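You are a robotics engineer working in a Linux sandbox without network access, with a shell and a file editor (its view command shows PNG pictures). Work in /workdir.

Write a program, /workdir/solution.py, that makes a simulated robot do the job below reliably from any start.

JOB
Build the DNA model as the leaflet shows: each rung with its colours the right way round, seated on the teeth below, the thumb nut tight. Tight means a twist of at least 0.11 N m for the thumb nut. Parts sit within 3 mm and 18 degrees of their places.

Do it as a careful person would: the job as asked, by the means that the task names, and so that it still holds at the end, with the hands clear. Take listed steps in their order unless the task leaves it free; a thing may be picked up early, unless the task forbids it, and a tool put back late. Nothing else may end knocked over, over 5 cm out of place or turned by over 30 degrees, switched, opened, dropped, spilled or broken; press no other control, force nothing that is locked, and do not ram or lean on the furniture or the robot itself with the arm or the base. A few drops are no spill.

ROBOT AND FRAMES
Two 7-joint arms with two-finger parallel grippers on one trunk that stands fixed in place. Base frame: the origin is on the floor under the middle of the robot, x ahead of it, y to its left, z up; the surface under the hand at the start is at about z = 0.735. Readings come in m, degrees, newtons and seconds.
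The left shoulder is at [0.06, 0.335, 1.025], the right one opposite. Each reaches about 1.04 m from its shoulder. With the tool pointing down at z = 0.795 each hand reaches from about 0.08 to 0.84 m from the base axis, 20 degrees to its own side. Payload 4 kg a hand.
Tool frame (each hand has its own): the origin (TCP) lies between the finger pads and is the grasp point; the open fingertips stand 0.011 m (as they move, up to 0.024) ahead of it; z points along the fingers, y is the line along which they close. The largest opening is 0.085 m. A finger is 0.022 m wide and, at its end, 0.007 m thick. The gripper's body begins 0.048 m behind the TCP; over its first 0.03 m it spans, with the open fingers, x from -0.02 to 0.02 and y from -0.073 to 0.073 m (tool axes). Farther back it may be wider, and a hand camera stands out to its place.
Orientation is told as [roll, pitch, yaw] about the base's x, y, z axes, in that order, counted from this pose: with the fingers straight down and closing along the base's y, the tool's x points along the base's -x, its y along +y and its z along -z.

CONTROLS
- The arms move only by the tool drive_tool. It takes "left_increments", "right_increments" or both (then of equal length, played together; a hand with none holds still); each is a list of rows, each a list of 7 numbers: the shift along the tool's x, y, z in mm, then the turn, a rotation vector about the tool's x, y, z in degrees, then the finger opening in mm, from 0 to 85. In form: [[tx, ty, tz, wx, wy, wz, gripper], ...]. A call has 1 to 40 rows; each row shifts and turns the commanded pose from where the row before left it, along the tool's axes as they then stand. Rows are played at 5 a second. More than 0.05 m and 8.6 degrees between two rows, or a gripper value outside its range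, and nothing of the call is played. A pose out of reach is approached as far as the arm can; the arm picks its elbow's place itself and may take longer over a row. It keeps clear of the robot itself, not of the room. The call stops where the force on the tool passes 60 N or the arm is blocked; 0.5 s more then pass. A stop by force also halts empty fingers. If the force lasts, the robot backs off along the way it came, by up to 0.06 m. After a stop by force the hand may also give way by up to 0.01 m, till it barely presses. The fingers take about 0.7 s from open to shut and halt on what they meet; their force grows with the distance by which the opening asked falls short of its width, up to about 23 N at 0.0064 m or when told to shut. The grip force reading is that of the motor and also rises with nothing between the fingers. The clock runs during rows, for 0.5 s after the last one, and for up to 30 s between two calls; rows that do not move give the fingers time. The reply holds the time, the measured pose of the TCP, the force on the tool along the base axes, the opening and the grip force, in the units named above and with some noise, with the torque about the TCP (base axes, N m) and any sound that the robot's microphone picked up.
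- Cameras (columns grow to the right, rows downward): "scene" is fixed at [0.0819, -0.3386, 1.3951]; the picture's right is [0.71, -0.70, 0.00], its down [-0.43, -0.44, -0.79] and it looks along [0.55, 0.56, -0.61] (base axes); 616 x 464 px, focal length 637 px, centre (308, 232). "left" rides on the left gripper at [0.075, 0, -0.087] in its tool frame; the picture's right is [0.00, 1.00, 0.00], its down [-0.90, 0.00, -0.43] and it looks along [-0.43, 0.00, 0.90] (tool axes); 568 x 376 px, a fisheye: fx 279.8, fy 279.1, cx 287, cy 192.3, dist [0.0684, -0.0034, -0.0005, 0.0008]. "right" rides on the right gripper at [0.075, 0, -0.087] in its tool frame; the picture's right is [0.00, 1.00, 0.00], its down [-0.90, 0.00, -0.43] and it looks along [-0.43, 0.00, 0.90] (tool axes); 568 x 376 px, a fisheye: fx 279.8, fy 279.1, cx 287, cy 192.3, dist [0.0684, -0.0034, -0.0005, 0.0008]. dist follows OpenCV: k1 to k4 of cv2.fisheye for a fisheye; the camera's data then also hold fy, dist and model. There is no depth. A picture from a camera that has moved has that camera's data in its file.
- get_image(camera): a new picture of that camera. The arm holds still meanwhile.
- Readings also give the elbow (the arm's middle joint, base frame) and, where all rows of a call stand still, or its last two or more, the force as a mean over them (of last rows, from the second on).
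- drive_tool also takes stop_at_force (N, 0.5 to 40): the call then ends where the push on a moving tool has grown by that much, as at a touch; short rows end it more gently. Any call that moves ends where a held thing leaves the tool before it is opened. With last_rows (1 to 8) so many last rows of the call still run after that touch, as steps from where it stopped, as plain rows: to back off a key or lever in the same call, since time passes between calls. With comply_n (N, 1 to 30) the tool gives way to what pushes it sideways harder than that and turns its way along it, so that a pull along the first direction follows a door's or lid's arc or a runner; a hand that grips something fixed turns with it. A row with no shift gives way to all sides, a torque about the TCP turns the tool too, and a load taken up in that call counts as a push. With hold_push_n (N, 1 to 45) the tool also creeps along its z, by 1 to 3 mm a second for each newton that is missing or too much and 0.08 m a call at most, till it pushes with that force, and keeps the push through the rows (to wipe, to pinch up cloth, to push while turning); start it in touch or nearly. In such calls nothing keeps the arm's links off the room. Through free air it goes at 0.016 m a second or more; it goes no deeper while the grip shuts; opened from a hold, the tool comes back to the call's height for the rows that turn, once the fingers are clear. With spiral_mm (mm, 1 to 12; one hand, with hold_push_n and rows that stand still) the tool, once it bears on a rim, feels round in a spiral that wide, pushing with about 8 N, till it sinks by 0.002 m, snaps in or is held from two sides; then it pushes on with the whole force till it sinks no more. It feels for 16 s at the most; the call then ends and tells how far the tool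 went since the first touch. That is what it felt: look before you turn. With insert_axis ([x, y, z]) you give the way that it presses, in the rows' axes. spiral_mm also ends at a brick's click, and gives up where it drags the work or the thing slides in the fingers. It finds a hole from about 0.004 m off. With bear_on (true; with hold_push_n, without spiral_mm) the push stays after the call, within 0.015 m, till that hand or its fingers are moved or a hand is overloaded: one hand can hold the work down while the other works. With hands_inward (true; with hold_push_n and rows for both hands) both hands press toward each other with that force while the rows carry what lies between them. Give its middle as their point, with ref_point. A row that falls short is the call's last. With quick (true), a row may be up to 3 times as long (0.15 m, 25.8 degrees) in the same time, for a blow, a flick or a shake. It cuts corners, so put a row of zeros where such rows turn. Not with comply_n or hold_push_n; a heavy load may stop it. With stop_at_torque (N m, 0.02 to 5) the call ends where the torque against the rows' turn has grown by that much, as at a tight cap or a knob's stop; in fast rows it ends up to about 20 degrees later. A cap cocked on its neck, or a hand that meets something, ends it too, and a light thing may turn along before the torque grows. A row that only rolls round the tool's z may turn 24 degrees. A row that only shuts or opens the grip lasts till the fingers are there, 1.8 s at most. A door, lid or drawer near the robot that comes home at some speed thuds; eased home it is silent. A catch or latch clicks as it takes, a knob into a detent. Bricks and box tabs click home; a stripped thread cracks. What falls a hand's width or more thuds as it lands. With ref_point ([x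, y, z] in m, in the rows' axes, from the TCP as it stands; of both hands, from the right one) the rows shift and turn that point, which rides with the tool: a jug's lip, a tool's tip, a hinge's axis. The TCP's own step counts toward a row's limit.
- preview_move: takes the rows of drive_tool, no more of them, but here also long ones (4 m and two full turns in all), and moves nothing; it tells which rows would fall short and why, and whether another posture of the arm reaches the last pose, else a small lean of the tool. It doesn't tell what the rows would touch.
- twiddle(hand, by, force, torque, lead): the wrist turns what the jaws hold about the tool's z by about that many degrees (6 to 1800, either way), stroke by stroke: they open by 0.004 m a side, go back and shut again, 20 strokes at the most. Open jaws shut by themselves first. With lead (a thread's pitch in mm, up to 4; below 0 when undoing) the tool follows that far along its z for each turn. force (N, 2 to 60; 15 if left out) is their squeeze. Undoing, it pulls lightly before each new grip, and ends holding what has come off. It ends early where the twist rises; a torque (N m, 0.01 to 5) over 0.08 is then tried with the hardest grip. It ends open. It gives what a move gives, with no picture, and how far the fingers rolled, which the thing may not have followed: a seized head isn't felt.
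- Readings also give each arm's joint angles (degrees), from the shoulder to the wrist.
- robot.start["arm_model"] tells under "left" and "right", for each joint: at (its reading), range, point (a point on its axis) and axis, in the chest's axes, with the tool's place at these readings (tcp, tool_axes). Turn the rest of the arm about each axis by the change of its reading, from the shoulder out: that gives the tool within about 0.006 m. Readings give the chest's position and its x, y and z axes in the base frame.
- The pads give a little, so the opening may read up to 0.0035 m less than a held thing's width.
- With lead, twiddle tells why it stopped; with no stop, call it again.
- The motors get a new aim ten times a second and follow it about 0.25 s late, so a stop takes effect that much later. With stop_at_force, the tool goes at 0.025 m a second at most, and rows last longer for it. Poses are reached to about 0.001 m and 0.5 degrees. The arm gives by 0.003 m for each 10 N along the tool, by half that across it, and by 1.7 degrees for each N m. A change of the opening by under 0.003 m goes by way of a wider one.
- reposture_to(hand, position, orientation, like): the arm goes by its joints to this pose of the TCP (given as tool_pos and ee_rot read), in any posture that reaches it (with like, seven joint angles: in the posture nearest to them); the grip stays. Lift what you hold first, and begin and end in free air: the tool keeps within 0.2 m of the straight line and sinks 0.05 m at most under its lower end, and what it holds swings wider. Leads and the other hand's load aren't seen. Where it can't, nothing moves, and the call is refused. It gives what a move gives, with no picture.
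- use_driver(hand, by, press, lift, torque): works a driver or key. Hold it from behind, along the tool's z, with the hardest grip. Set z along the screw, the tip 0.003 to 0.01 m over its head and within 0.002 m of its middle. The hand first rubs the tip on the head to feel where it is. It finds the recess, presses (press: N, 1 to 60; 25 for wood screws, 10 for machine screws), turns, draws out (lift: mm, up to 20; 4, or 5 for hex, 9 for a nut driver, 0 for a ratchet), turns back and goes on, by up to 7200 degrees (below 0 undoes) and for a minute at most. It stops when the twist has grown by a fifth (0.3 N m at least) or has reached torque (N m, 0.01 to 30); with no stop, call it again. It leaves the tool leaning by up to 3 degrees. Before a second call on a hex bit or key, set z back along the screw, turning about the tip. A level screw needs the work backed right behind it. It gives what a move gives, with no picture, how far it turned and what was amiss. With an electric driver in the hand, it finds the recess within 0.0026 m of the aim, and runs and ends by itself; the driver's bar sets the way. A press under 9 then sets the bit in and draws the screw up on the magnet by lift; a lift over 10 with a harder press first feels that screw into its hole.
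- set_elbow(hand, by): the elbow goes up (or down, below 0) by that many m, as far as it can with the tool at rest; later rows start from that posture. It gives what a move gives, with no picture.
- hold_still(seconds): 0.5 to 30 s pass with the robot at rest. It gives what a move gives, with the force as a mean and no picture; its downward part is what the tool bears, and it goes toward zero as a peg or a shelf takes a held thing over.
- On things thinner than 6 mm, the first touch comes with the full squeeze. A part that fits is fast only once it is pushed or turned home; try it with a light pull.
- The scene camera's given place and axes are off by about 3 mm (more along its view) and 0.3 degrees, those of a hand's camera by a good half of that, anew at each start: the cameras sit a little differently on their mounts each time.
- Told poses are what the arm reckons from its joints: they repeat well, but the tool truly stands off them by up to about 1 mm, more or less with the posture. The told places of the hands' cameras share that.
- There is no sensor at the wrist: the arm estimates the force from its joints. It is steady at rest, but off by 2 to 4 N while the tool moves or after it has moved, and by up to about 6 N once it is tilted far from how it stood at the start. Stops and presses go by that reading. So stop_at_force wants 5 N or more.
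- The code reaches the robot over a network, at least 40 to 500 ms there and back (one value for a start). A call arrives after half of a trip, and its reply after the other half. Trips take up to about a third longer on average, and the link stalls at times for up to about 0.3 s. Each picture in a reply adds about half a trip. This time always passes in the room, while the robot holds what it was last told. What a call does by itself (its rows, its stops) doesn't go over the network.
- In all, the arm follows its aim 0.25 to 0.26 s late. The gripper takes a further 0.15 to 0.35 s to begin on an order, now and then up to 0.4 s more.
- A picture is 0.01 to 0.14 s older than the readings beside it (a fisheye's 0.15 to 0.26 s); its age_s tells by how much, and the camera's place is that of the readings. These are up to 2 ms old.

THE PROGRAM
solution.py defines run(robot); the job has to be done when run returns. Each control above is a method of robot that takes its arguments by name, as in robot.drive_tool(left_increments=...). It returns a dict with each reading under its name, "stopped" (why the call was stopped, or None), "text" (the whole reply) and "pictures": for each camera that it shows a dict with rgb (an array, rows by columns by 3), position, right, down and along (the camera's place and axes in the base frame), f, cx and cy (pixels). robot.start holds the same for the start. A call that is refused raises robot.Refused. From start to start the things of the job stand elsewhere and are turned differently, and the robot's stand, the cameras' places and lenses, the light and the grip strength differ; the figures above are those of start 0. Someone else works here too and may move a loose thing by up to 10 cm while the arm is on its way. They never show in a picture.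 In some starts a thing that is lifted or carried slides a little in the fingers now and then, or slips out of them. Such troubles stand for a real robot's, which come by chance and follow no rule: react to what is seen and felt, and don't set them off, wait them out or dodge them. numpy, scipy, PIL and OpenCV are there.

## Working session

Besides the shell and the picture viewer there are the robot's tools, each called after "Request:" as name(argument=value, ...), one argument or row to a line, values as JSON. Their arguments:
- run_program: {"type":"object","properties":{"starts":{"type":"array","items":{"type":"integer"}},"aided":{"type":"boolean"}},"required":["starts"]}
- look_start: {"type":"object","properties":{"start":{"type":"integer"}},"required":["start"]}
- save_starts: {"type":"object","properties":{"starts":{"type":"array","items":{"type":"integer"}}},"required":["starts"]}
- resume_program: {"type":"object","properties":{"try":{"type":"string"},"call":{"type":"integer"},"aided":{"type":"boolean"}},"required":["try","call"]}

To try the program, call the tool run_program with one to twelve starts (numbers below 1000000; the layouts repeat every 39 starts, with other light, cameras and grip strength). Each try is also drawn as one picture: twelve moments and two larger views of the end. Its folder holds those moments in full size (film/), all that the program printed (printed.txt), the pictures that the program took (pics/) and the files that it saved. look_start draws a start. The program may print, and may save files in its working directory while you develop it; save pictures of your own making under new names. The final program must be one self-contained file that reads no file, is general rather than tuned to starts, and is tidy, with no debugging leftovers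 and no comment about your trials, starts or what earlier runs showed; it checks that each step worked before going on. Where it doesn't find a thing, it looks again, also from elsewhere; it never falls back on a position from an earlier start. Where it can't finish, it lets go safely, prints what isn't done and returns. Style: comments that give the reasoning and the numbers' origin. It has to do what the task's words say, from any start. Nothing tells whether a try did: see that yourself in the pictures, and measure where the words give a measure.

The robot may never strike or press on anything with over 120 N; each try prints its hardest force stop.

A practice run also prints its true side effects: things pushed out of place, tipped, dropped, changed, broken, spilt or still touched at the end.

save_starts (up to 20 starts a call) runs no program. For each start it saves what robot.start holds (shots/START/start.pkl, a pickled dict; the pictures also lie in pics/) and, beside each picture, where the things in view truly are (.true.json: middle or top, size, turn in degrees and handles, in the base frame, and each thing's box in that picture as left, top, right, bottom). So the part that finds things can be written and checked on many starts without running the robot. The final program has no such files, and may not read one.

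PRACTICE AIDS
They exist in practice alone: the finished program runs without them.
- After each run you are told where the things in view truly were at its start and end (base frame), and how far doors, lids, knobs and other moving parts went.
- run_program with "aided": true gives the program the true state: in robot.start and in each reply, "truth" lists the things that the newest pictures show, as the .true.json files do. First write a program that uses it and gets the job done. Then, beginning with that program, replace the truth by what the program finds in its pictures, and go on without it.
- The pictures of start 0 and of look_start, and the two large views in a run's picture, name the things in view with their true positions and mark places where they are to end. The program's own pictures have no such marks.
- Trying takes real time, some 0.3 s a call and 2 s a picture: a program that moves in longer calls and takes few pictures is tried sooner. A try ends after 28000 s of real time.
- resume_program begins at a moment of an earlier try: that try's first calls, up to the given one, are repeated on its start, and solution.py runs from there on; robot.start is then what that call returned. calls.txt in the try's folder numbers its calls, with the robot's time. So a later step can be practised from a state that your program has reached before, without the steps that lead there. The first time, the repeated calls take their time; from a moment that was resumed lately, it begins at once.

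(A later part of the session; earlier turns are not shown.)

Request:
run_program(
  starts=[2,5,21,26,27,33],
  aided=true,
)

```text
start 2: the program ran to its end; ended at 794 s after 314 calls; force stops 0; side effects: none; picture: runs/017_start2/film.png
truly, at the start (base frame, m): helix stand middle [0.573, 0.144, 0.842], turned -20.0 degrees; green and red rung middle [0.479, 0.444, 0.761], turned -90.0 degrees; blue and yellow rung middle [0.69, 0.488, 0.747], turned -31.0 degrees; green and red rung middle [0.573, -0.033, 0.761], turned -91.0 degrees; blue and yellow rung middle [0.48, 0.321, 0.761], turned -90.0 degrees; blue and yellow rung middle [0.691, 0.309, 0.748], turned 88.0 degrees; green and red rung middle [0.595, -0.154, 0.753], turned -98.0 degrees; blue and yellow rung middle [0.564, 0.445, 0.761], turned -90.0 degrees; green and red rung middle [0.441, -0.013, 0.748], turned -1.0 degrees; green and red rung middle [0.658, -0.035, 0.761], turned -91.0 degrees; blue and yellow rung middle [0.565, 0.321, 0.761], turned -90.0 degrees; green and red rung middle [0.407, -0.105, 0.746], turned -121.0 degrees; thumb nut middle [0.693, -0.165, 0.747], turned 2.0 degrees; rung board middle [0.571, -0.095, 0.747], turned -91.0 degrees; rung board middle [0.564, 0.383, 0.747], turned -90.0 degrees; folded blue t-shirt middle [0.576, -0.417, 0.766], turned -89.0 degrees
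truly, at the end (base frame, m): helix stand middle [0.573, 0.144, 0.842], turned -20.0 degrees; green and red rung middle [0.484, 0.432, 0.761], turned -86.0 degrees; blue and yellow rung middle [0.692, 0.489, 0.747], turned -30.0 degrees; green and red rung middle [0.573, -0.033, 0.761], turned -91.0 degrees; blue and yellow rung middle [0.494, 0.308, 0.761], turned -86.0 degrees; blue and yellow rung middle [0.735, 0.278, 0.745], turned 92.0 degrees; green and red rung middle [0.595, -0.154, 0.753], turned -98.0 degrees; blue and yellow rung middle [0.569, 0.438, 0.761], turned -86.0 degrees; green and red rung middle [0.441, -0.013, 0.748], turned -1.0 degrees; green and red rung middle [0.658, -0.035, 0.761], turned -91.0 degrees; blue and yellow rung middle [0.578, 0.315, 0.761], turned -86.0 degrees; green and red rung middle [0.412, 0.411, 0.745], turned -134.0 degrees; thumb nut middle [0.693, -0.165, 0.747], turned 2.0 degrees; folded blue t-shirt middle [0.576, -0.417, 0.766], turned -89.0 degrees; folded green t-shirt middle [0.578, -0.413, 0.745], turned -91.0 degrees; rung board middle [0.574, 0.377, 0.747], turned -86.0 degrees

start 5: the program ran to its end; ended at 716 s after 312 calls; force stops 0; side effects: none; picture: runs/017_start5/film.png
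truly, at the start (base frame, m): helix stand middle [0.642, 0.092, 0.842], turned 62.0 degrees; green and red rung middle [0.54, 0.382, 0.761], turned -90.0 degrees; blue and yellow rung middle [0.711, 0.454, 0.748], turned 90.0 degrees; green and red rung middle [0.625, -0.078, 0.761], turned -90.0 degrees; blue and yellow rung middle [0.516, 0.248, 0.753], turned -15.0 degrees; blue and yellow rung middle [0.71, 0.258, 0.761], turned -90.0 degrees; green and red rung middle [0.625, -0.202, 0.761], turned -90.0 degrees; blue and yellow rung middle [0.625, 0.382, 0.761], turned -90.0 degrees; green and red rung middle [0.488, -0.077, 0.748], turned 38.0 degrees; green and red rung middle [0.71, -0.078, 0.761], turned -90.0 degrees; blue and yellow rung middle [0.625, 0.258, 0.761], turned -90.0 degrees; green and red rung middle [0.494, -0.261, 0.746], turned -45.0 degrees; thumb nut middle [0.71, -0.202, 0.758], turned -90.0 degrees; folded blue t-shirt middle [0.626, -0.467, 0.766], turned -89.0 degrees; folded green t-shirt middle [0.628, -0.463, 0.745], turned -91.0 degrees; rung board middle [0.625, -0.14, 0.747], turned -90.0 degrees
truly, at the end (base frame, m): helix stand middle [0.642, 0.092, 0.842], turned 62.0 degrees; green and red rung middle [0.54, 0.382, 0.761], turned -90.0 degrees; blue and yellow rung middle [0.711, 0.454, 0.748], turned 90.0 degrees; green and red rung middle [0.625, -0.078, 0.761], turned -90.0 degrees; blue and yellow rung middle [0.516, 0.248, 0.753], turned -15.0 degrees; blue and yellow rung middle [0.71, 0.258, 0.761], turned -90.0 degrees; green and red rung middle [0.625, -0.202, 0.761], turned -90.0 degrees; blue and yellow rung middle [0.625, 0.382, 0.761], turned -90.0 degrees; green and red rung middle [0.488, -0.077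, 0.748], turned 38.0 degrees; green and red rung middle [0.71, -0.078, 0.761], turned -90.0 degrees; blue and yellow rung middle [0.625, 0.258, 0.761], turned -90.0 degrees; green and red rung middle [0.424, 0.15, 0.745], turned 0.0 degrees; thumb nut middle [0.71, -0.202, 0.758], turned -90.0 degrees; folded blue t-shirt middle [0.626, -0.467, 0.766], turned -89.0 degrees; folded green t-shirt middle [0.628, -0.463, 0.745], turned -91.0 degrees

start 21: the program ran to its end; ended at 707 s after 319 calls; force stops 0; side effects: none; picture: runs/017_start21/film.png
truly, at the start (base frame, m): helix stand middle [0.478, 0.251, 0.842], turned 156.0 degrees; green and red rung middle [0.46, 0.543, 0.752], turned -179.0 degrees; blue and yellow rung middle [0.656, 0.611, 0.746], turned -159.0 degrees; green and red rung middle [0.575, 0.072, 0.761], turned -90.0 degrees; blue and yellow rung middle [0.49, 0.408, 0.761], turned -90.0 degrees; blue and yellow rung middle [0.66, 0.408, 0.761], turned -90.0 degrees; green and red rung middle [0.575, -0.052, 0.761], turned -90.0 degrees; blue and yellow rung middle [0.575, 0.532, 0.761], turned -90.0 degrees; green and red rung middle [0.49, 0.072, 0.761], turned -90.0 degrees; green and red rung middle [0.728, 0.09, 0.745], turned -59.0 degrees; blue and yellow rung middle [0.575, 0.408, 0.761], turned -90.0 degrees; green and red rung middle [0.49, -0.052, 0.761], turned -90.0 degrees; thumb nut middle [0.71, -0.076, 0.742], turned -43.0 degrees; rung board middle [0.575, 0.01, 0.747], turned -90.0 degrees; folded blue t-shirt middle [0.575, -0.317, 0.766], turned -89.0 degrees; folded green t-shirt middle [0.578, -0.313, 0.745], turned -91.0 degrees
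truly, at the end (base frame, m): helix stand middle [0.478, 0.251, 0.842], turned 156.0 degrees; green and red rung middle [0.46, 0.543, 0.752], turned -179.0 degrees; blue and yellow rung middle [0.377, -0.098, 0.746], turned -120.0 degrees; green and red rung middle [0.575, 0.072, 0.761], turned -90.0 degrees; blue and yellow rung middle [0.49, 0.408, 0.761], turned -90.0 degrees; blue and yellow rung middle [0.66, 0.408, 0.761], turned -90.0 degrees; green and red rung middle [0.575, -0.052, 0.761], turned -90.0 degrees; blue and yellow rung middle [0.575, 0.532, 0.761], turned -90.0 degrees; green and red rung middle [0.49, 0.072, 0.761], turned -90.0 degrees; green and red rung middle [0.728, 0.09, 0.745], turned -59.0 degrees; blue and yellow rung middle [0.575, 0.408, 0.761], turned -90.0 degrees; green and red rung middle [0.49, -0.052, 0.761], turned -90.0 degrees; thumb nut middle [0.71, -0.076, 0.742], turned -43.0 degrees; folded blue t-shirt middle [0.575, -0.317, 0.766], turned -89.0 degrees; rung board middle [0.575, 0.47, 0.747], turned -90.0 degrees; folded green t-shirt middle [0.578, -0.313, 0.745], turned -91.0 degrees

start 26: the program ran to its end; ended at 762 s after 310 calls; force stops 0; side effects: none; picture: runs/017_start26/film.png
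truly, at the start (base frame, m): helix stand middle [0.627, 0.132, 0.842], turned 167.0 degrees; green and red rung middle [0.488, 0.426, 0.761], turned -91.0 degrees; blue and yellow rung middle [0.642, 0.504, 0.748], turned -139.0 degrees; green and red rung middle [0.575, -0.028, 0.761], turned -90.0 degrees; blue and yellow rung middle [0.486, 0.302, 0.761], turned -91.0 degrees; blue and yellow rung middle [0.656, 0.3, 0.761], turned -91.0 degrees; green and red rung middle [0.625, -0.145, 0.753], turned 34.0 degrees; blue and yellow rung middle [0.566, 0.48, 0.752], turned -67.0 degrees; green and red rung middle [0.49, -0.028, 0.761], turned -90.0 degrees; green and red rung middle [0.66, -0.028, 0.761], turned -90.0 degrees; blue and yellow rung middle [0.571, 0.301, 0.761], turned -91.0 degrees; green and red rung middle [0.49, -0.152, 0.761], turned -90.0 degrees; thumb nut middle [0.712, -0.176, 0.742], turned -154.0 degrees; rung board middle [0.572, 0.363, 0.747], turned -91.0 degrees; folded blue t-shirt middle [0.576, -0.417, 0.766], turned -89.0 degrees; rung board middle [0.575, -0.09, 0.747], turned -90.0 degrees
truly, at the end (base frame, m): helix stand middle [0.627, 0.132, 0.842], turned 167.0 degrees; green and red rung middle [0.488, 0.426, 0.761], turned -91.0 degrees; blue and yellow rung middle [0.389, 0.185, 0.746], turned 2.0 degrees; green and red rung middle [0.575, -0.028, 0.761], turned -90.0 degrees; blue and yellow rung middle [0.486, 0.302, 0.761], turned -91.0 degrees; blue and yellow rung middle [0.656, 0.3, 0.761], turned -91.0 degrees; green and red rung middle [0.625, -0.145, 0.753], turned 34.0 degrees; blue and yellow rung middle [0.566, 0.48, 0.752], turned -67.0 degrees; green and red rung middle [0.49, -0.028, 0.761],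 turned -90.0 degrees; green and red rung middle [0.66, -0.028, 0.761], turned -90.0 degrees; blue and yellow rung middle [0.571, 0.301, 0.761], turned -91.0 degrees; green and red rung middle [0.49, -0.152, 0.761], turned -90.0 degrees; thumb nut middle [0.712, -0.176, 0.742], turned -154.0 degrees; folded blue t-shirt middle [0.576, -0.417, 0.766], turned -89.0 degrees; folded green t-shirt middle [0.578, -0.413, 0.745], turned -91.0 degrees; rung board middle [0.572, 0.363, 0.747], turned -91.0 degrees

start 27: the program ran to its end; ended at 844 s after 354 calls; force stops 0; side effects: none; picture: runs/017_start27/film.png
truly, at the start (base frame, m): helix stand middle [0.636, 0.033, 0.842], turned 167.0 degrees; green and red rung middle [0.436, 0.366, 0.748], turned 18.0 degrees; blue and yellow rung middle [0.675, 0.352, 0.753], turned 89.0 degrees; green and red rung middle [0.575, -0.128, 0.761], turned -90.0 degrees; blue and yellow rung middle [0.428, 0.184, 0.745], turned -87.0 degrees; blue and yellow rung middle [0.681, 0.206, 0.753], turned 51.0 degrees; green and red rung middle [0.578, -0.22, 0.753], turned -7.0 degrees; blue and yellow rung middle [0.516, 0.292, 0.753], turned -178.0 degrees; green and red rung middle [0.467, -0.121, 0.753], turned 19.0 degrees; green and red rung middle [0.66, -0.128, 0.761], turned -90.0 degrees; blue and yellow rung middle [0.575, 0.208, 0.761], turned -90.0 degrees; green and red rung middle [0.49, -0.252, 0.761], turned -90.0 degrees; thumb nut middle [0.66, -0.252, 0.758], turned -90.0 degrees; rung board middle [0.575, 0.27, 0.747], turned -90.0 degrees; folded blue t-shirt middle [0.576, -0.517, 0.766], turned -89.0 degrees; rung board middle [0.575, -0.19, 0.747], turned -90.0 degrees
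truly, at the end (base frame, m): helix stand middle [0.636, 0.033, 0.842], turned 167.0 degrees; green and red rung middle [0.436, 0.366, 0.748], turned 18.0 degrees; blue and yellow rung middle [0.675, 0.352, 0.753], turned 89.0 degrees; green and red rung middle [0.575, -0.128, 0.761], turned -90.0 degrees; blue and yellow rung middle [0.373, 0.001, 0.746], turned -1.0 degrees; blue and yellow rung middle [0.681, 0.206, 0.753], turned 51.0 degrees; green and red rung middle [0.578, -0.22, 0.753], turned -7.0 degrees; blue and yellow rung middle [0.516, 0.292, 0.753], turned -178.0 degrees; green and red rung middle [0.467, -0.121, 0.753], turned 19.0 degrees; green and red rung middle [0.66, -0.128, 0.761], turned -90.0 degrees; blue and yellow rung middle [0.575, 0.208, 0.761], turned -90.0 degrees; green and red rung middle [0.49, -0.252, 0.761], turned -90.0 degrees; thumb nut middle [0.66, -0.252, 0.758], turned -90.0 degrees; folded blue t-shirt middle [0.576, -0.517, 0.766], turned -89.0 degrees; folded green t-shirt middle [0.579, -0.513, 0.745], turned -91.0 degrees

start 33: the program ran to its end; ended at 742 s after 314 calls; force stops 0; side effects: none; picture: runs/017_start33/film.png
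truly, at the start (base frame, m): helix stand middle [0.551, 0.037, 0.842], turned -58.0 degrees; green and red rung middle [0.562, 0.354, 0.753], turned -32.0 degrees; blue and yellow rung middle [0.758, 0.393, 0.753], turned -5.0 degrees; green and red rung middle [0.675, -0.128, 0.761], turned -90.0 degrees; blue and yellow rung middle [0.575, 0.235, 0.761], turned -94.0 degrees; blue and yellow rung middle [0.744, 0.222, 0.761], turned -94.0 degrees; green and red rung middle [0.675, -0.252, 0.761], turned -90.0 degrees; blue and yellow rung middle [0.669, 0.352, 0.761], turned -94.0 degrees; green and red rung middle [0.59, -0.128, 0.761], turned -90.0 degrees; green and red rung middle [0.76, -0.128, 0.761], turned -90.0 degrees; blue and yellow rung middle [0.66, 0.229, 0.761], turned -94.0 degrees; green and red rung middle [0.57, -0.262, 0.753], turned 65.0 degrees; thumb nut middle [0.827, -0.32, 0.742], turned 152.0 degrees; rung board middle [0.665, 0.291, 0.747], turned -94.0 degrees; rung board middle [0.675, -0.19, 0.747], turned -90.0 degrees; folded blue t-shirt middle [0.676, -0.517, 0.766], turned -89.0 degrees
truly, at the end (base frame, m): helix stand middle [0.551, 0.037, 0.842], turned -58.0 degrees; green and red rung middle [0.474, 0.453, 0.745], turned 89.0 degrees; blue and yellow rung middle [0.758, 0.393, 0.753], turned -5.0 degrees; green and red rung middle [0.675, -0.128, 0.761], turned -90.0 degrees; blue and yellow rung middle [0.575, 0.235, 0.761], turned -94.0 degrees; blue and yellow rung middle [0.744, 0.222, 0.761], turned -94.0 degrees; green and red rung middle [0.675, -0.252, 0.761], turned -90.0 degrees; blue and yellow rung middle [0.669, 0.352, 0.761], turned -94.0 degrees; green and red rung middle [0.59, -0.128, 0.761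], turned -90.0 degrees; green and red rung middle [0.76, -0.128, 0.761], turned -90.0 degrees; blue and yellow rung middle [0.66, 0.229, 0.761], turned -94.0 degrees; green and red rung middle [0.57, -0.262, 0.753], turned 65.0 degrees; thumb nut middle [0.827, -0.32, 0.742], turned 152.0 degrees
```

```bash
cd /workdir; for s in 2 5 21; do echo "## $s"; grep -E "ODD|END|SETBACK|examine|grip |closed|met |down |repost|no route|short|stopped" runs/017_start$s/log.txt | cut -c1-175; done; grep -h " park " runs/017_start{21,27}/log.txt | head -8
```

```text
## 2
  20.0 repostured [ 71.9 -40.3  73.5 107.   37.9  87.2 174.3] [299.4, 550.3, 1029.8, -179.5, 0.1, -179.6] None
  68.0 repostured [-102.5   40.2 -102.5  103.6   38.9   87.8  174.1] [299.7, 550.0, 1030.3, -179.8, -0.3, -179.8] None
  95.8 ODD 2 2 [27, 90, 22]
 124.0 examine 8 red [407.7, -104.8, 745.5, -0.0, 2.6, -121.4] 90 0.67 [1.6 0.3 0.6] TRUE green and d=[0.7, 0.2, -0.5] yaw -121.0 tilt 90
 151.7 examine 10 red [407.3, -105.2, 745.7, -0.0, 1.9, -120.8] 90 0.77 [-0.4 -0.4  0.2] TRUE green and d=[0.3, -0.2, -0.3] yaw -121.0 tilt 90
 151.7 grip False [42.0, 0.0, 18.0, 180.0, 0.0, 0.0]
 159.6 closed 0.0187 35.8 [ 0.1 -1.8 -0.3]
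 188.6 met [array([  -9.5,   41.8,  -41.6,   84.2,  -34. ,   78.1, -166.2]), array([-50.3,   7.9, -91.7, 111.2, -10.1,  43.2, 126.3])] [-1.5, 2.4, 2.3] [-0.5, -1.9, -0.2]
 191.1 closed 0.0221 35.7 [-0.7  0.8  3. ]
 205.1 set down [374.0, 150.0, 744.5, 0.0, 0.0, 60.0] [371.7, 146.0, 764.5, 180.0, -15.0, 60.0]
 214.1 down [1.1, 0.5, -2.3, -0.2, 0.1, -0.4] [-2.7 -0.7  6.8]
 262.9 ODD 1 1 [27, 22]
 290.1 examine 19 yellow [691.8, 308.8, 748.7, -0.0, 0.2, 88.1] 30 0.93 [ 2.  -0.1  0.3] TRUE blue and  d=[0.8, -0.2, 0.7] yaw 88.0 tilt 27
 290.1 grip False [-11.2, -0.0, 19.9, 180.0, 36.0, 180.0]
 297.6 closed 0.0 25.7 [-1.7  0.6  2.5]
 297.6 SETBACK the fingers closed on nothing
 354.6 ODD 0 0 [22]
 383.5 examine 27 red [373.5, 147.3, 744.7, -0.0, -0.2, 58.5] 0 0.64 [ 2.3 -1.7  0.3] TRUE green and d=[0.5, -0.7, -0.3] yaw 59.0 tilt 0
 383.5 grip False [-42.8, 0.0, 18.7, 180.0, 18.0, 180.0]
 391.9 closed 0.0184 35.7 [-2.6 -1.   0.1]
 426.8 met [array([-43.3,  85.3, -88. , 124.1, -34.3,   8.7,  31.6]), array([  -7.5,   44.5,  -10.2,  108. ,  -68.5,   93.4, -118.2])] [-2.8, 0.2, 2.4] [-0.6, -3.2, -0.3]
 428.7 closed 0.0221 35.8 [-1.2 -2.3  0.8]
 445.3 set down [374.0, -100.0, 744.5, 0.0, 0.0, 150.0] [374.0, -100.0, 762.5, 180.0, 0.0, 150.0]
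 460.4 down [-0.6, 0.7, -2.8, -0.3, -0.1, -0.4] [-0.1 -0.7  6. ]
 512.8 ODD 1 1 [180, 22]
 534.7 examine 36 red [376.4, -101.1, 743.3, 0.0, 0.5, 149.1] -180 0.68 [ 2.3  0.5 -0.8] TRUE green and d=[1.4, 0.9, -1.7] yaw 149.0 tilt 180
 534.7 grip False [-42.8, 0.0, 18.7, 180.0, 18.0, 180.0]
 542.5 closed 0.0187 36.0 [-1.4 -0.8  0.5]
 572.2 met [array([ -25.3,   57.2,  -50.4,  107.2,  -57.4,   62.5, -130.3]), array([-34.8,  47.6, -40.8, 124.4, -78.6,  63.2,  70.9])] [-3.2, 1.4, 3.2] [0.1, -2.3, -0.8]
 574.3 closed 0.0221 36.2 [-3.9  2.6  3.3]
 592.6 set down [374.0, 150.0, 744.5, 0.0, 0.0, 60.0] [374.0, 150.0, 762.5, 180.0, 0.0, 60.0]
 601.5 down [0.6, 0.1, -1.2, -0.2, -0.1, -0.0] [-0.7 -0.3  4.8]
 648.4 ODD 0 0 [22]
 674.4 examine 45 red [375.2, 150.3, 745.1, 0.0, 0.1, 54.5] 0 0.63 [ 2.2 -2.1  0.6] TRUE green and d=[0.2, -1.7, 0.1] yaw 55.0 tilt 0
 692.3 examine 47 red [375.2, 152.2, 744.5, 0.0, -0.3, 54.6] 0 0.86 [-0.   1.9 -0.6] TRUE green and d=[0.2, 0.2, -0.5] yaw 55.0 tilt 0
 692.3 grip False [42.0, 0.0, 18.0, 180.0, 0.0, 0.0]
 699.9 closed 0.0184 35.4 [-1.  -0.2  2.1]
 722.1 stopped left stopped in row 8 (left hand): the held thing left the tool; the commanded pose is now the measured one [384.4, 394.8, 1029.6, 179.8, 0.0, 35.8] [-2.2  0.2 
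 724.6 SETBACK the left arm was stopped: stopped in row 8 (left hand): the held thing left the tool; the commanded pose is now the measured one
 782.7 END [22, 22, 22, 22, 22, 22]
## 5
  21.5 repostured [-103.1   39.7 -102.3  103.8   38.6   87.4  174.3] [297.8, 550.6, 1030.5, -179.9, -0.4, -179.3] None
  83.1 ODD 1 1 [90]
 101.8 examine 8 red [493.3, -262.1, 746.2, 0.0, -2.8, -45.0] -90 0.79 [1.6 0.4 0.8] TRUE green and d=[-0.7, -1.1, 0.2] yaw -45.0 tilt 90
 101.8 grip False [-42.0, 0.0, 18.0, 180.0, 0.0, 0.0]
 109.5 closed 0.0188 31.0 [ 0.3 -1.8  1.7]
 133.2 met [array([ -15.3,   45.7,  -44.7,   99.1,  -58.1,   56.8, -147.8]), array([ -1.6,  11.7, -34.2,  93.7,  -6.7,  68.7, -29.3])] [-2.6, -0.3, -0.5] [0.1, -0.8, 0.6]
 135.1 closed 0.022 30.9 [-1.8  0.  -1.2]
 153.2 set down [424.0, 100.0, 744.5, 0.0, 0.0, 0.0] [428.6, 100.0, 764.5, 180.0, -15.0, 180.0]
 168.3 down [-0.1, 0.5, -1.0, 0.3, 0.1, 0.2] [-0.5  0.5  2.6]
 209.8 ODD 0 0 []
 225.2 examine 17 red [421.6, 100.2, 744.1, -0.0, 0.5, -1.2] 0 0.65 [ 1.   1.2 -0.1] TRUE green and d=[-2.4, 0.2, -0.9] yaw -1.0 tilt 0
 225.2 grip False [-42.8, 0.0, 18.7, 180.0, 18.0, 180.0]
 233.1 closed 0.0188 30.9 [ 0.  -0.2  0.8]
 260.8 met [array([ -13.7,   57.7,  -43.8,   95.1,  -61.5,   66.2, -134.2]), array([-50.4,  62.2, -61.5, 112.9, -54.3,  50. ,  48.1])] [-4.4, 0.9, 0.4] [-1.3, -1.8, 3.0]
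 262.7 closed 0.022 30.9 [-4.6  0.9  1. ]
 280.9 set down [424.0, -0.0, 744.5, 0.0, 0.0, 0.0] [424.0, -0.0, 762.5, 180.0, 0.0, 0.0]
 290.6 down [0.4, -0.2, -0.1, 0.2, -0.4, -0.1] [-1.4  1.2  1.3]
 335.9 ODD 1 1 [180]
 351.4 examine 26 red [422.2, -0.8, 743.6, 0.0, 0.3, 0.4] -180 0.75 [ 1.   1.1 -0.5] TRUE green and d=[-1.8, 0.2, -1.4] yaw 0.0 tilt 180
 351.4 grip False [-42.8, 0.0, 18.7, 180.0, 18.0, 180.0]
 359.6 closed 0.0188 30.3 [-1.4 -0.1  1.5]
 385.7 met [array([ -14.4,   58.4,  -45.5,   95.3,  -60.6,   64.9, -134.7]), array([-52. ,  65.9, -66. , 113.1, -50.1,  45.7,  44.5])] [-1.5, 1.1, -1.7] [-3.5, -2.1, 3.0]
 387.4 closed 0.022 30.4 [-2.1  1.  -2.2]
 406.0 set down [424.0, 150.0, 744.5, 0.0, 0.0, 0.0] [424.0, 150.0, 762.5, 180.0, 0.0, 0.0]
 415.2 down [0.6, 0.1, 0.9, -0.1, 0.1, 0.1] [-2.4  1.1  1.8]
 458.8 ODD 0 0 []
 474.0 examine 35 red [421.4, 148.7, 743.6, 0.0, 0.4, -0.2] 0 0.73 [ 0.9  0.7 -0.6] TRUE green and d=[-1.6, -0.3, -1.4] yaw 0.0 tilt 0
 474.0 grip False [-42.8, 0.0, 18.7, 180.0, 18.0, 180.0]
 481.6 closed 0.0188 30.8 [-0.4 -0.1  1.4]
 508.2 met [array([   9. ,   42.8,  -31.9,   63. ,  -23.8,   84.3, -170.9]), array([-42.2,  16.1, -50.1, 111.2, -44.8,  48.9, -10. ])] [1.0, 2.4, -1.1] [-1.5, 0.0, 1.5]
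 510.1 closed 0.0196 30.8 [ 0.1  3.  -1.5]
 528.7 set down [424.0, 50.0, 744.5, 0.0, 0.0, 0.0] [424.0, 50.0, 762.5, 180.0, 0.0, 0.0]
 538.6 down [-0.3, 0.1, 0.7, 0.2, 0.0, -0.2] [-1.1 -1.2 -0.3]
 582.9 ODD 1 1 [90]
 598.6 examine 44 red [422.5, 49.7, 745.3, 0.0, 2.6, 1.1] -90 0.71 [0.5 0.9 0.8] TRUE green and d=[-1.5, -0.3, -0.7] yaw 1.0 tilt 90
 598.6 grip False [-42.8, 0.0, 18.7, 180.0, 18.0, 180.0]
 606.9 closed 0.0188 31.3 [-1.3 -0.5  1.4]
 636.4 met [array([-30.6,  58.2, -77.1, 114.2, -51.5,  16.5,  30.4]), array([ -35.2,   31.7, -105.3,  107.2,   46.5,   65.2,   96.7])] [-2.7, 0.4, -0.5] [-0.5, -1.0, 1.2]
 638.4 closed 0.022 31.7 [-1.6 -0.1 -1.4]
 653.5 set down [424.0, 150.0, 744.5, 0.0, 0.0, 0.0] [424.0, 150.0, 762.5, 180.0, 0.0, 0.0]
 663.1 down [-0.2, 0.0, 0.1, -0.1, -0.1, -0.0] [-2.5 -0.6  0.9]
 705.6 END []
## 21
  16.3 repostured [-102.    40.7 -102.6  103.6   39.4   87.9  173.4] [301.5, 550.4, 1029.4, -179.8, -0.3, -179.7] None
  71.4 ODD 1 1 [90]
  95.1 examine 8 yellow [656.1, 611.4, 745.2, -0.1, -2.5, -159.4] 90 0.77 [ 0.1 -1.2  0.7] TRUE blue and  d=[0.1, 0.4, -0.8] yaw -159.0 tilt 90
  95.1 grip False [-42.2, 0.0, 18.7, 180.0, -15.0, 180.0]
 101.0 closed 0.0184 41.7 [ 0.6 -0.5 -0.4]
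 126.1 met [array([ -29.2,   22.5,  -32.5,  113.5,  -48.9,   74.8, -148.8]), array([ -5.4,  45.1, -76.6,  78. ,  16.3,  69.5, 122.5])] [2.0, 2.1, -1.9] [-1.4, -2.2, -1.7]
 127.6 closed 0.0219 41.5 [-1.4 -1.5 -1.5]
 138.5 set down [376.0, -0.0, 744.5, 0.0, 0.0, 180.0] [371.4, -0.0, 764.5, 180.0, -15.0, -0.0]
 151.7 down [0.3, 0.3, -0.2, -0.1, 0.3, -0.0] [-2.2  0.6  0.8]
 204.2 ODD 0 0 []
 224.9 examine 17 yellow [373.6, -0.2, 744.0, -0.1, 0.3, -172.2] 0 0.8 [-0.  -0.2 -0.8] TRUE blue and  d=[0.6, -0.2, -1.0] yaw -172.0 tilt 0
 224.9 grip False [-42.8, 0.0, 18.7, 180.0, 18.0, 180.0]
 231.8 closed 0.0 30.6 [0.3 0.  0.2]
 231.8 SETBACK the fingers closed on nothing
 280.1 ODD 0 0 []
 301.7 examine 25 yellow [282.3, 34.6, 744.0, -0.0, 0.3, -170.1] 0 0.86 [ 0.3 -0.1 -5.1] TRUE blue and  d=[0.3, 0.6, -1.0] yaw -170.0 tilt 0
 301.7 grip False [-42.8, 0.0, 18.7, 180.0, 18.0, 180.0]
 308.4 closed 0.0189 41.7 [1.6 0.2 1.2]
 340.4 met [array([-22.5, -10.9, -51.8, 112.5, -14.9,  51.5, 153.9]), array([-26.7,  43.5, -64. , 123. , -87.4,  30.1,  60.6])] [0.4, 0.3, -0.7] [-2.1, -2.4, -1.2]
 341.9 closed 0.0192 41.7 [-1.9 -2.5 -1.5]
 361.8 repostured [-103.    40.1 -102.8  104.2   39.1   87.   174.3] [300.1, 550.6, 1029.2, 179.9, 0.2, 179.9] None
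 361.8 set down [376.0, -100.0, 744.5, 0.0, 0.0, -120.0] [376.0, -100.0, 762.5, 180.0, 0.0, -120.0]
 390.5 down [0.2, 0.1, -1.7, -0.1, 0.3, -0.1] [-1.8 -1.5  2.1]
 430.0 ODD 1 1 [90]
 451.2 examine 34 yellow [373.8, -101.0, 744.8, 0.0, -1.9, -120.3] -90 0.76 [ 0.1 -0.1 -0.2] TRUE blue and  d=[-0.2, 1.0, -1.2] yaw -120.0 tilt 90
 469.9 examine 36 yellow [373.2, -101.0, 745.1, 0.0, -2.0, -120.4] -90 0.8 [-0.6 -0.  -0.4] TRUE blue and  d=[-0.8, 1.0, -0.9] yaw -120.0 tilt 90
 469.9 grip False [42.0, 0.0, 18.0, 180.0, 0.0, 0.0]
 476.2 closed 0.0189 41.2 [ 0.7 -0.8 -0.6]
 506.0 met [array([ -26. ,   16.2,  -35.4,  105.9,  -36.5,   74.5, -154.5]), array([-24.3,  39.4, -84.1, 105.1,  13.2,  32.7, 113.1])] [0.8, 1.6, -1.0] [-1.9, -3.6, -0.2]
 507.5 closed 0.0219 42.0 [-1.2 -2.4  0.3]
 517.9 set down [376.0, 50.0, 744.5, 0.0, 0.0, 180.0] [380.6, 50.0, 764.5, 180.0, -15.0, 180.0]
 525.5 down [-0.7, 0.3, -1.7, 0.0, -0.1, -0.4] [-2.1 -3.4  2.9]
 572.6 ODD 0 0 []
 596.0 examine 45 yellow [377.7, 50.5, 744.0, -0.0, 0.2, 179.0] 0 0.82 [ 0.1 -0.1 -0.3] TRUE blue and  d=[-0.3, -0.5, -1.0] yaw 179.0 tilt 0
 596.0 grip False [-42.8, 0.0, 18.7, 180.0, 18.0, 180.0]
 603.1 closed 0.0189 42.4 [-0.3  0.3  0. ]
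 627.4 met [array([-28.1,  35. , -51.6,  88.1, -21.3,  75. ,  -5. ]), array([-22.6,  40.1, -85.3, 103.9,  19.7,  34.6, 120.5])] [1.2, 1.8, -0.8] [-1.5, -1.7, -1.2]
 628.9 closed 0.0197 42.1 [-1.3 -2.  -1.8]
 642.5 set down [376.0, -100.0, 744.5, 0.0, 0.0, -120.0] [376.0, -100.0, 762.5, 180.0, 0.0, -120.0]
 650.3 stopped right stopped in row 4 (right hand): the force on the tool changed by as much as was asked; the commanded pose now lies on the row's line, as far along as the t
 650.3 down [-0.5, -0.1, -8.7, 0.2, 0.2, -0.1] [-1.1 -2.2 -0.6]
 696.5 END [90, 90, 90, 90, 90, 90]
  16.3 park left [ 104.1   -3.9  148.6  106.5    2.    70.3 -136.1]
  41.6 park right [ -96.8   38.9 -112.6  111.8   35.1   85.9  156. ]
  61.5 park left [ -50.3    4.2   -8.2  105.1    0.7   70.7 -138. ]
  83.1 park right [ -92.8   43.7 -115.4  111.9   38.4   90.1  149.7]
 138.5 park left [ -50.4    4.1   -8.5  105.4    0.9   70.4 -138.5]
 167.1 park right [ -94.9   41.9 -115.7  112.4   37.2   88.9  150.8]
 194.4 park left [ -53.5    4.7  -11.6  104.6    0.9   71.1 -138.3]
 214.6 park right [ -94.4   43.2 -115.4  112.2   37.7   89.1  151. ]
```

```bash
cd /workdir && for s in 26 27 33; do echo "## $s"; grep -E "ODD|END|SETBACK|examine|closed|repost|no route|short|stopped" runs/017_start$s/log.txt | sed -E 's/\[[-0-9., ]+\] TRUE/TRUE/' | cut -c1-150; done; grep -h " cal " runs/017_*/log.txt
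```

```text
## 26
  19.9 repostured [-102.8   39.2 -102.   103.8   38.4   86.9  174.8] [300.9, 549.3, 1031.3, 179.9, -0.2, -179.9] None
  78.3 ODD 1 1 [139]
 101.0 examine 8 yellow [643.0, 504.2, 747.7, 0.1, -5.2, -139.4] 130 0.96 TRUE blue and  d=[1.0, 0.2, -0.3] yaw -139.0 tilt 139
 108.2 closed 0.0187 21.7 [ 0.2 -0.8 -0.6]
 141.6 closed 0.0235 22.4 [-1.4 -0.9  1.2]
 225.8 ODD 0 0 []
 248.4 examine 17 yellow [375.1, 150.5, 743.2, -0.0, -0.0, -2.4] 0 0.81 TRUE blue and  d=[1.1, -0.5, -1.8] yaw -2.0 tilt 0
 255.9 closed 0.0187 22.1 [-1.3 -0.9  1.8]
 286.8 closed 0.022 21.5 [-2.2 -0.5  6. ]
 376.2 ODD 1 1 [180]
 397.7 examine 26 yellow [374.0, 49.9, 743.2, 0.0, -0.0, 7.1] -180 0.81 TRUE blue and  d=[1.0, -0.1, -1.8] yaw 7.0 tilt 180
 406.3 closed 0.0187 21.6 [-0.7 -0.1  0.8]
 438.9 closed 0.022 21.8 [-2.  -1.2  4.4]
 472.6 stopped right stopped in row 1 (right hand): the held thing left the tool; the commanded pose is now the measured one [373.0, 200.1, 789.4, 180
 472.6 SETBACK the right arm was stopped: stopped in row 1 (right hand): the held thing left the tool; the commanded pose is now the measured one
 528.1 ODD 0 0 []
 550.4 examine 35 yellow [380.8, 209.4, 743.3, 0.0, -0.0, 14.9] 0 0.78 TRUE blue and  d=[0.8, -0.6, -1.7] yaw 15.0 tilt 0
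 557.9 closed 0.0187 21.2 [-0.9  0.1 -0.2]
 589.1 closed 0.0192 22.0 [-0.9 -0.5  0.6]
 671.4 ODD 1 1 [90]
 693.4 examine 44 yellow [374.0, 98.9, 744.6, 0.0, -2.3, 0.5] -90 0.84 TRUE blue and  d=[1.0, -0.1, -1.4] yaw 1.0 tilt 90
 702.0 closed 0.0 17.5 [-2.3  0.1  1.9]
 702.0 SETBACK the fingers closed on nothing
 751.7 END [90, 90, 90, 90, 90, 90]
## 27
  19.6 repostured [-102.8   40.  -102.6  104.2   38.9   86.8  174. ] [301.4, 548.4, 1029.2, -180.0, 0.2, -179.9] None
  45.6 repostured [ -95.1   41.4 -114.4  112.    36.9   88.1  152.5] [299.1, -451.0, 1029.6, 179.7, 0.1, 179.8] None
  87.8 ODD 0 0 []
 112.1 examine 8 yellow [429.0, 183.6, 744.1, -0.0, -0.1, -87.3] 0 0.8 TRUE blue and  d=[1.0, -0.4, -0.9] yaw -87.0 tilt 0
 124.6 examine 10 yellow [429.4, 183.6, 743.8, 0.0, -0.7, -87.4] 0 0.81 TRUE blue and  d=[1.4, -0.4, -1.2] yaw -87.0 tilt 0
 131.3 closed 0.0189 24.5 [-0.1 -0.2  1.6]
 160.3 closed 0.0221 24.8 [-2.   2.1 -1.4]
 236.3 ODD 1 1 [180]
 255.4 examine 19 yellow [459.0, -34.0, 743.7, 0.1, -0.3, 2.0] -180 0.74 TRUE blue and  d=[1.0, -0.0, -1.3] yaw 2.0 tilt 180
 280.8 examine 21 yellow [457.5, -33.8, 743.3, 0.1, -0.1, 1.8] -180 0.77 TRUE blue and  d=[-0.5, 0.2, -1.7] yaw 2.0 tilt 180
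 288.2 closed 0.0189 24.6 [-0.6  0.8  1.9]
 325.6 closed 0.0221 24.8 [ 4.4 -2.2 -1.8]
 411.1 ODD 0 0 []
 432.9 examine 30 yellow [372.5, 100.3, 743.3, 0.0, -0.3, -0.1] 0 0.78 TRUE blue and  d=[-0.5, 0.3, -1.7] yaw 0.0 tilt 0
 440.4 closed 0.0189 24.4 [-1.9 -0.2  0.5]
 469.9 closed 0.0192 24.1 [-0.8  0.5  0.9]
 554.5 ODD 1 1 [90]
 573.2 examine 39 yellow [376.6, 1.2, 744.9, 0.0, -2.4, -0.3] -90 0.83 TRUE blue and  d=[1.6, 0.2, -1.1] yaw 0.0 tilt 90
 581.4 closed 0.0189 24.6 [-0.4 -0.9  1.2]
 611.3 closed 0.0221 25.0 [-1.3  2.  -0.2]
 679.2 ODD 0 0 []
 701.3 examine 48 yellow [375.1, 99.7, 743.4, 0.0, -0.2, 0.9] 0 0.71 TRUE blue and  d=[0.1, -0.3, -1.6] yaw 1.0 tilt 0
 713.1 examine 50 yellow [375.3, 100.1, 743.7, 0.0, -0.5, 0.8] 0 0.73 TRUE blue and  d=[0.3, 0.1, -1.3] yaw 1.0 tilt 0
 720.8 closed 0.0189 24.7 [-1.7  1.2  0.5]
 748.0 closed 0.0192 24.9 [ 1.9 -1.4  0.3]
 833.5 END [90, 90, 90, 90, 90, 90]
## 33
  19.5 repostured [ 72.4 -39.8  73.7 106.8  37.9  87.4 174.6] [300.4, 550.3, 1030.6, 180.0, -0.2, 180.0] None
  66.9 repostured [-102.3   40.3 -102.8  103.6   39.4   87.8  174.3] [301.7, 550.5, 1031.4, 179.7, -0.1, 179.5] None
  95.0 ODD 0 0 []
 122.4 examine 8 red [562.3, 354.3, 750.7, -0.0, 0.3, -31.9] 0 0.89 TRUE green and d=[0.3, 0.3, -2.3] yaw -32.0 tilt 0
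 135.3 examine 10 red [562.3, 353.7, 751.9, -0.0, -0.4, -32.0] 0 0.93 TRUE green and d=[0.3, -0.3, -1.1] yaw -32.0 tilt 0
 142.2 closed 0.0187 42.6 [-1.6  0.7  0.4]
 170.9 closed 0.0218 43.2 [-0.8  3.7  1.1]
 255.1 ODD 1 1 [180]
 271.9 examine 19 red [471.3, -201.1, 744.6, -0.0, -0.1, -1.8] -180 0.76 TRUE green and d=[-0.7, -0.1, -0.4] yaw -2.0 tilt 180
 279.0 closed 0.0187 43.0 [-2.5  2.6  0. ]
 311.4 closed 0.0215 42.4 [ 1.8  1.8 -0.7]
 339.9 stopped left stopped in row 4 (left hand): the force on the tool changed by as much as was asked; the commanded pose now lies on the row's line
 383.0 ODD 0 0 []
 405.2 examine 28 red [471.7, 450.3, 742.8, 0.0, 0.1, 145.6] 0 0.66 TRUE green and d=[-0.3, 0.3, -2.2] yaw 146.0 tilt 0
 412.1 closed 0.0187 43.2 [-1.3  0.6  0.1]
 442.3 closed 0.0195 42.8 [1.5 2.4 1.3]
 523.6 ODD 1 1 [90]
 540.2 examine 37 red [469.9, -199.3, 746.4, -0.0, 1.9, -0.9] -90 0.78 TRUE green and d=[-0.1, -0.3, 0.4] yaw -1.0 tilt 90
 550.6 examine 39 red [469.5, -199.0, 746.8, -0.0, 1.8, -0.7] -90 0.83 TRUE green and d=[-0.5, -0.0, 0.8] yaw -1.0 tilt 90
 557.9 closed 0.0187 42.0 [-2.5  1.9  2.1]
 560.7 stopped right stopped in row 3 (right hand): the held thing left the tool; the commanded pose is now the measured one [513.3, -199.1, 791.1, 18
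 560.7 SETBACK the right arm was stopped on its way up: stopped in row 3 (right hand): the held thing left the tool; the commanded pose is now the mea
 612.5 ODD 1 1 [90]
 629.3 examine 47 red [476.4, -204.7, 746.3, 0.0, -2.5, 1.8] -90 0.74 TRUE green and d=[0.4, -0.7, 0.3] yaw 2.0 tilt 90
 636.8 closed 0.0187 42.8 [-2.2  2.4  1.8]
 665.1 closed 0.0218 43.0 [-1.5  1.8 -1.1]
 732.5 END []
   6.0 cal left [147. 131. 101.] [ 0.6399 -0.5632  0.5552]
  40.9 cal right [177. 155. 119.] [-1.1405  0.8493 -2.874 ]
   4.6 cal left [160. 142. 112.] [-1.304   0.706  -1.1613]
  37.1 cal right [171. 154. 125.] [-0.3114 -0.5329  1.7157]
   5.8 cal left [151. 138. 112.] [ 0.6306  0.4824 -2.3392]
  40.7 cal right [161. 146. 116.] [ 0.2644 -0.3331 -1.1511]
   5.0 cal left [154. 139. 111.] [ 1.323  -0.068  -1.1575]
  40.6 cal right [165. 150. 116.] [-0.7308 -0.0476 -1.4077]
   5.5 cal left [137. 121.  98.] [ 1.5051  0.8888 -2.604 ]
  40.7 cal right [178. 157. 131.] [ 1.2399 -0.2424 -0.7596]
   5.1 cal left [149. 132.  95.] [ 1.4197  0.4222 -2.4115]
  42.7 cal right [158. 138. 104.] [ 2.6409 -0.6275 -2.3421]
```

```bash
cd /workdir && ls && wc -l src/*.py && cat mk.py && cat ed.py
```

```text
col.py
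dev.py
ds.py
ed.py
hb.py
kin.py
leaf.py
lib0.py
loc.py
mk.py
mkres.py
pics
runs
shots
sol_v1.py
solution.py
src
src_016
start0
t1.py
t2.py
t3.py
t4.py
t5.py
t6.py
t7.py
t8.py
t9.py
truth.py
v
vis.py
  151 src/a_geom.py
  123 src/b_models.py
  138 src/c_view.py
   81 src/collect1.py
  315 src/d_scene.py
   22 src/dbg.py
  250 src/e_hand.py
  230 src/f_plan.py
  526 src/g_job.py
   18 src/v0.py
   34 src/xflip.py
   23 src/xprev.py
    5 src/xres.py
 1916 total
import glob,sys,re
src=''.join(open(f).read() for f in sorted(glob.glob('/workdir/src/[a-z]_*.py')))
if 'final' in sys.argv:
    src=''.join(l for l in src.splitlines(True) if '#dbg' not in l)
else:
    src+=open('/workdir/src/dbg.py').read()
    for a in sys.argv[1:]: src+='\n'+open(a).read()
open('/workdir/solution.py','w').write(src)
compile(src,'s','exec'); print(len(src.splitlines()),'lines')
def sub(p,*pairs):
    p='/workdir/src/'+p; s=open(p).read()
    for a,b in zip(pairs[::2],pairs[1::2]):
        assert a in s,(p,a)
        s=s.replace(a,b)
    open(p,'w').write(s)
def cut(p,start,end,new):
    p='/workdir/src/'+p; s=open(p).read(); i=s.index(start); j=s.index(end,i) if end else len(s)
    open(p,'w').write(s[:i]+new+s[j:])
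```

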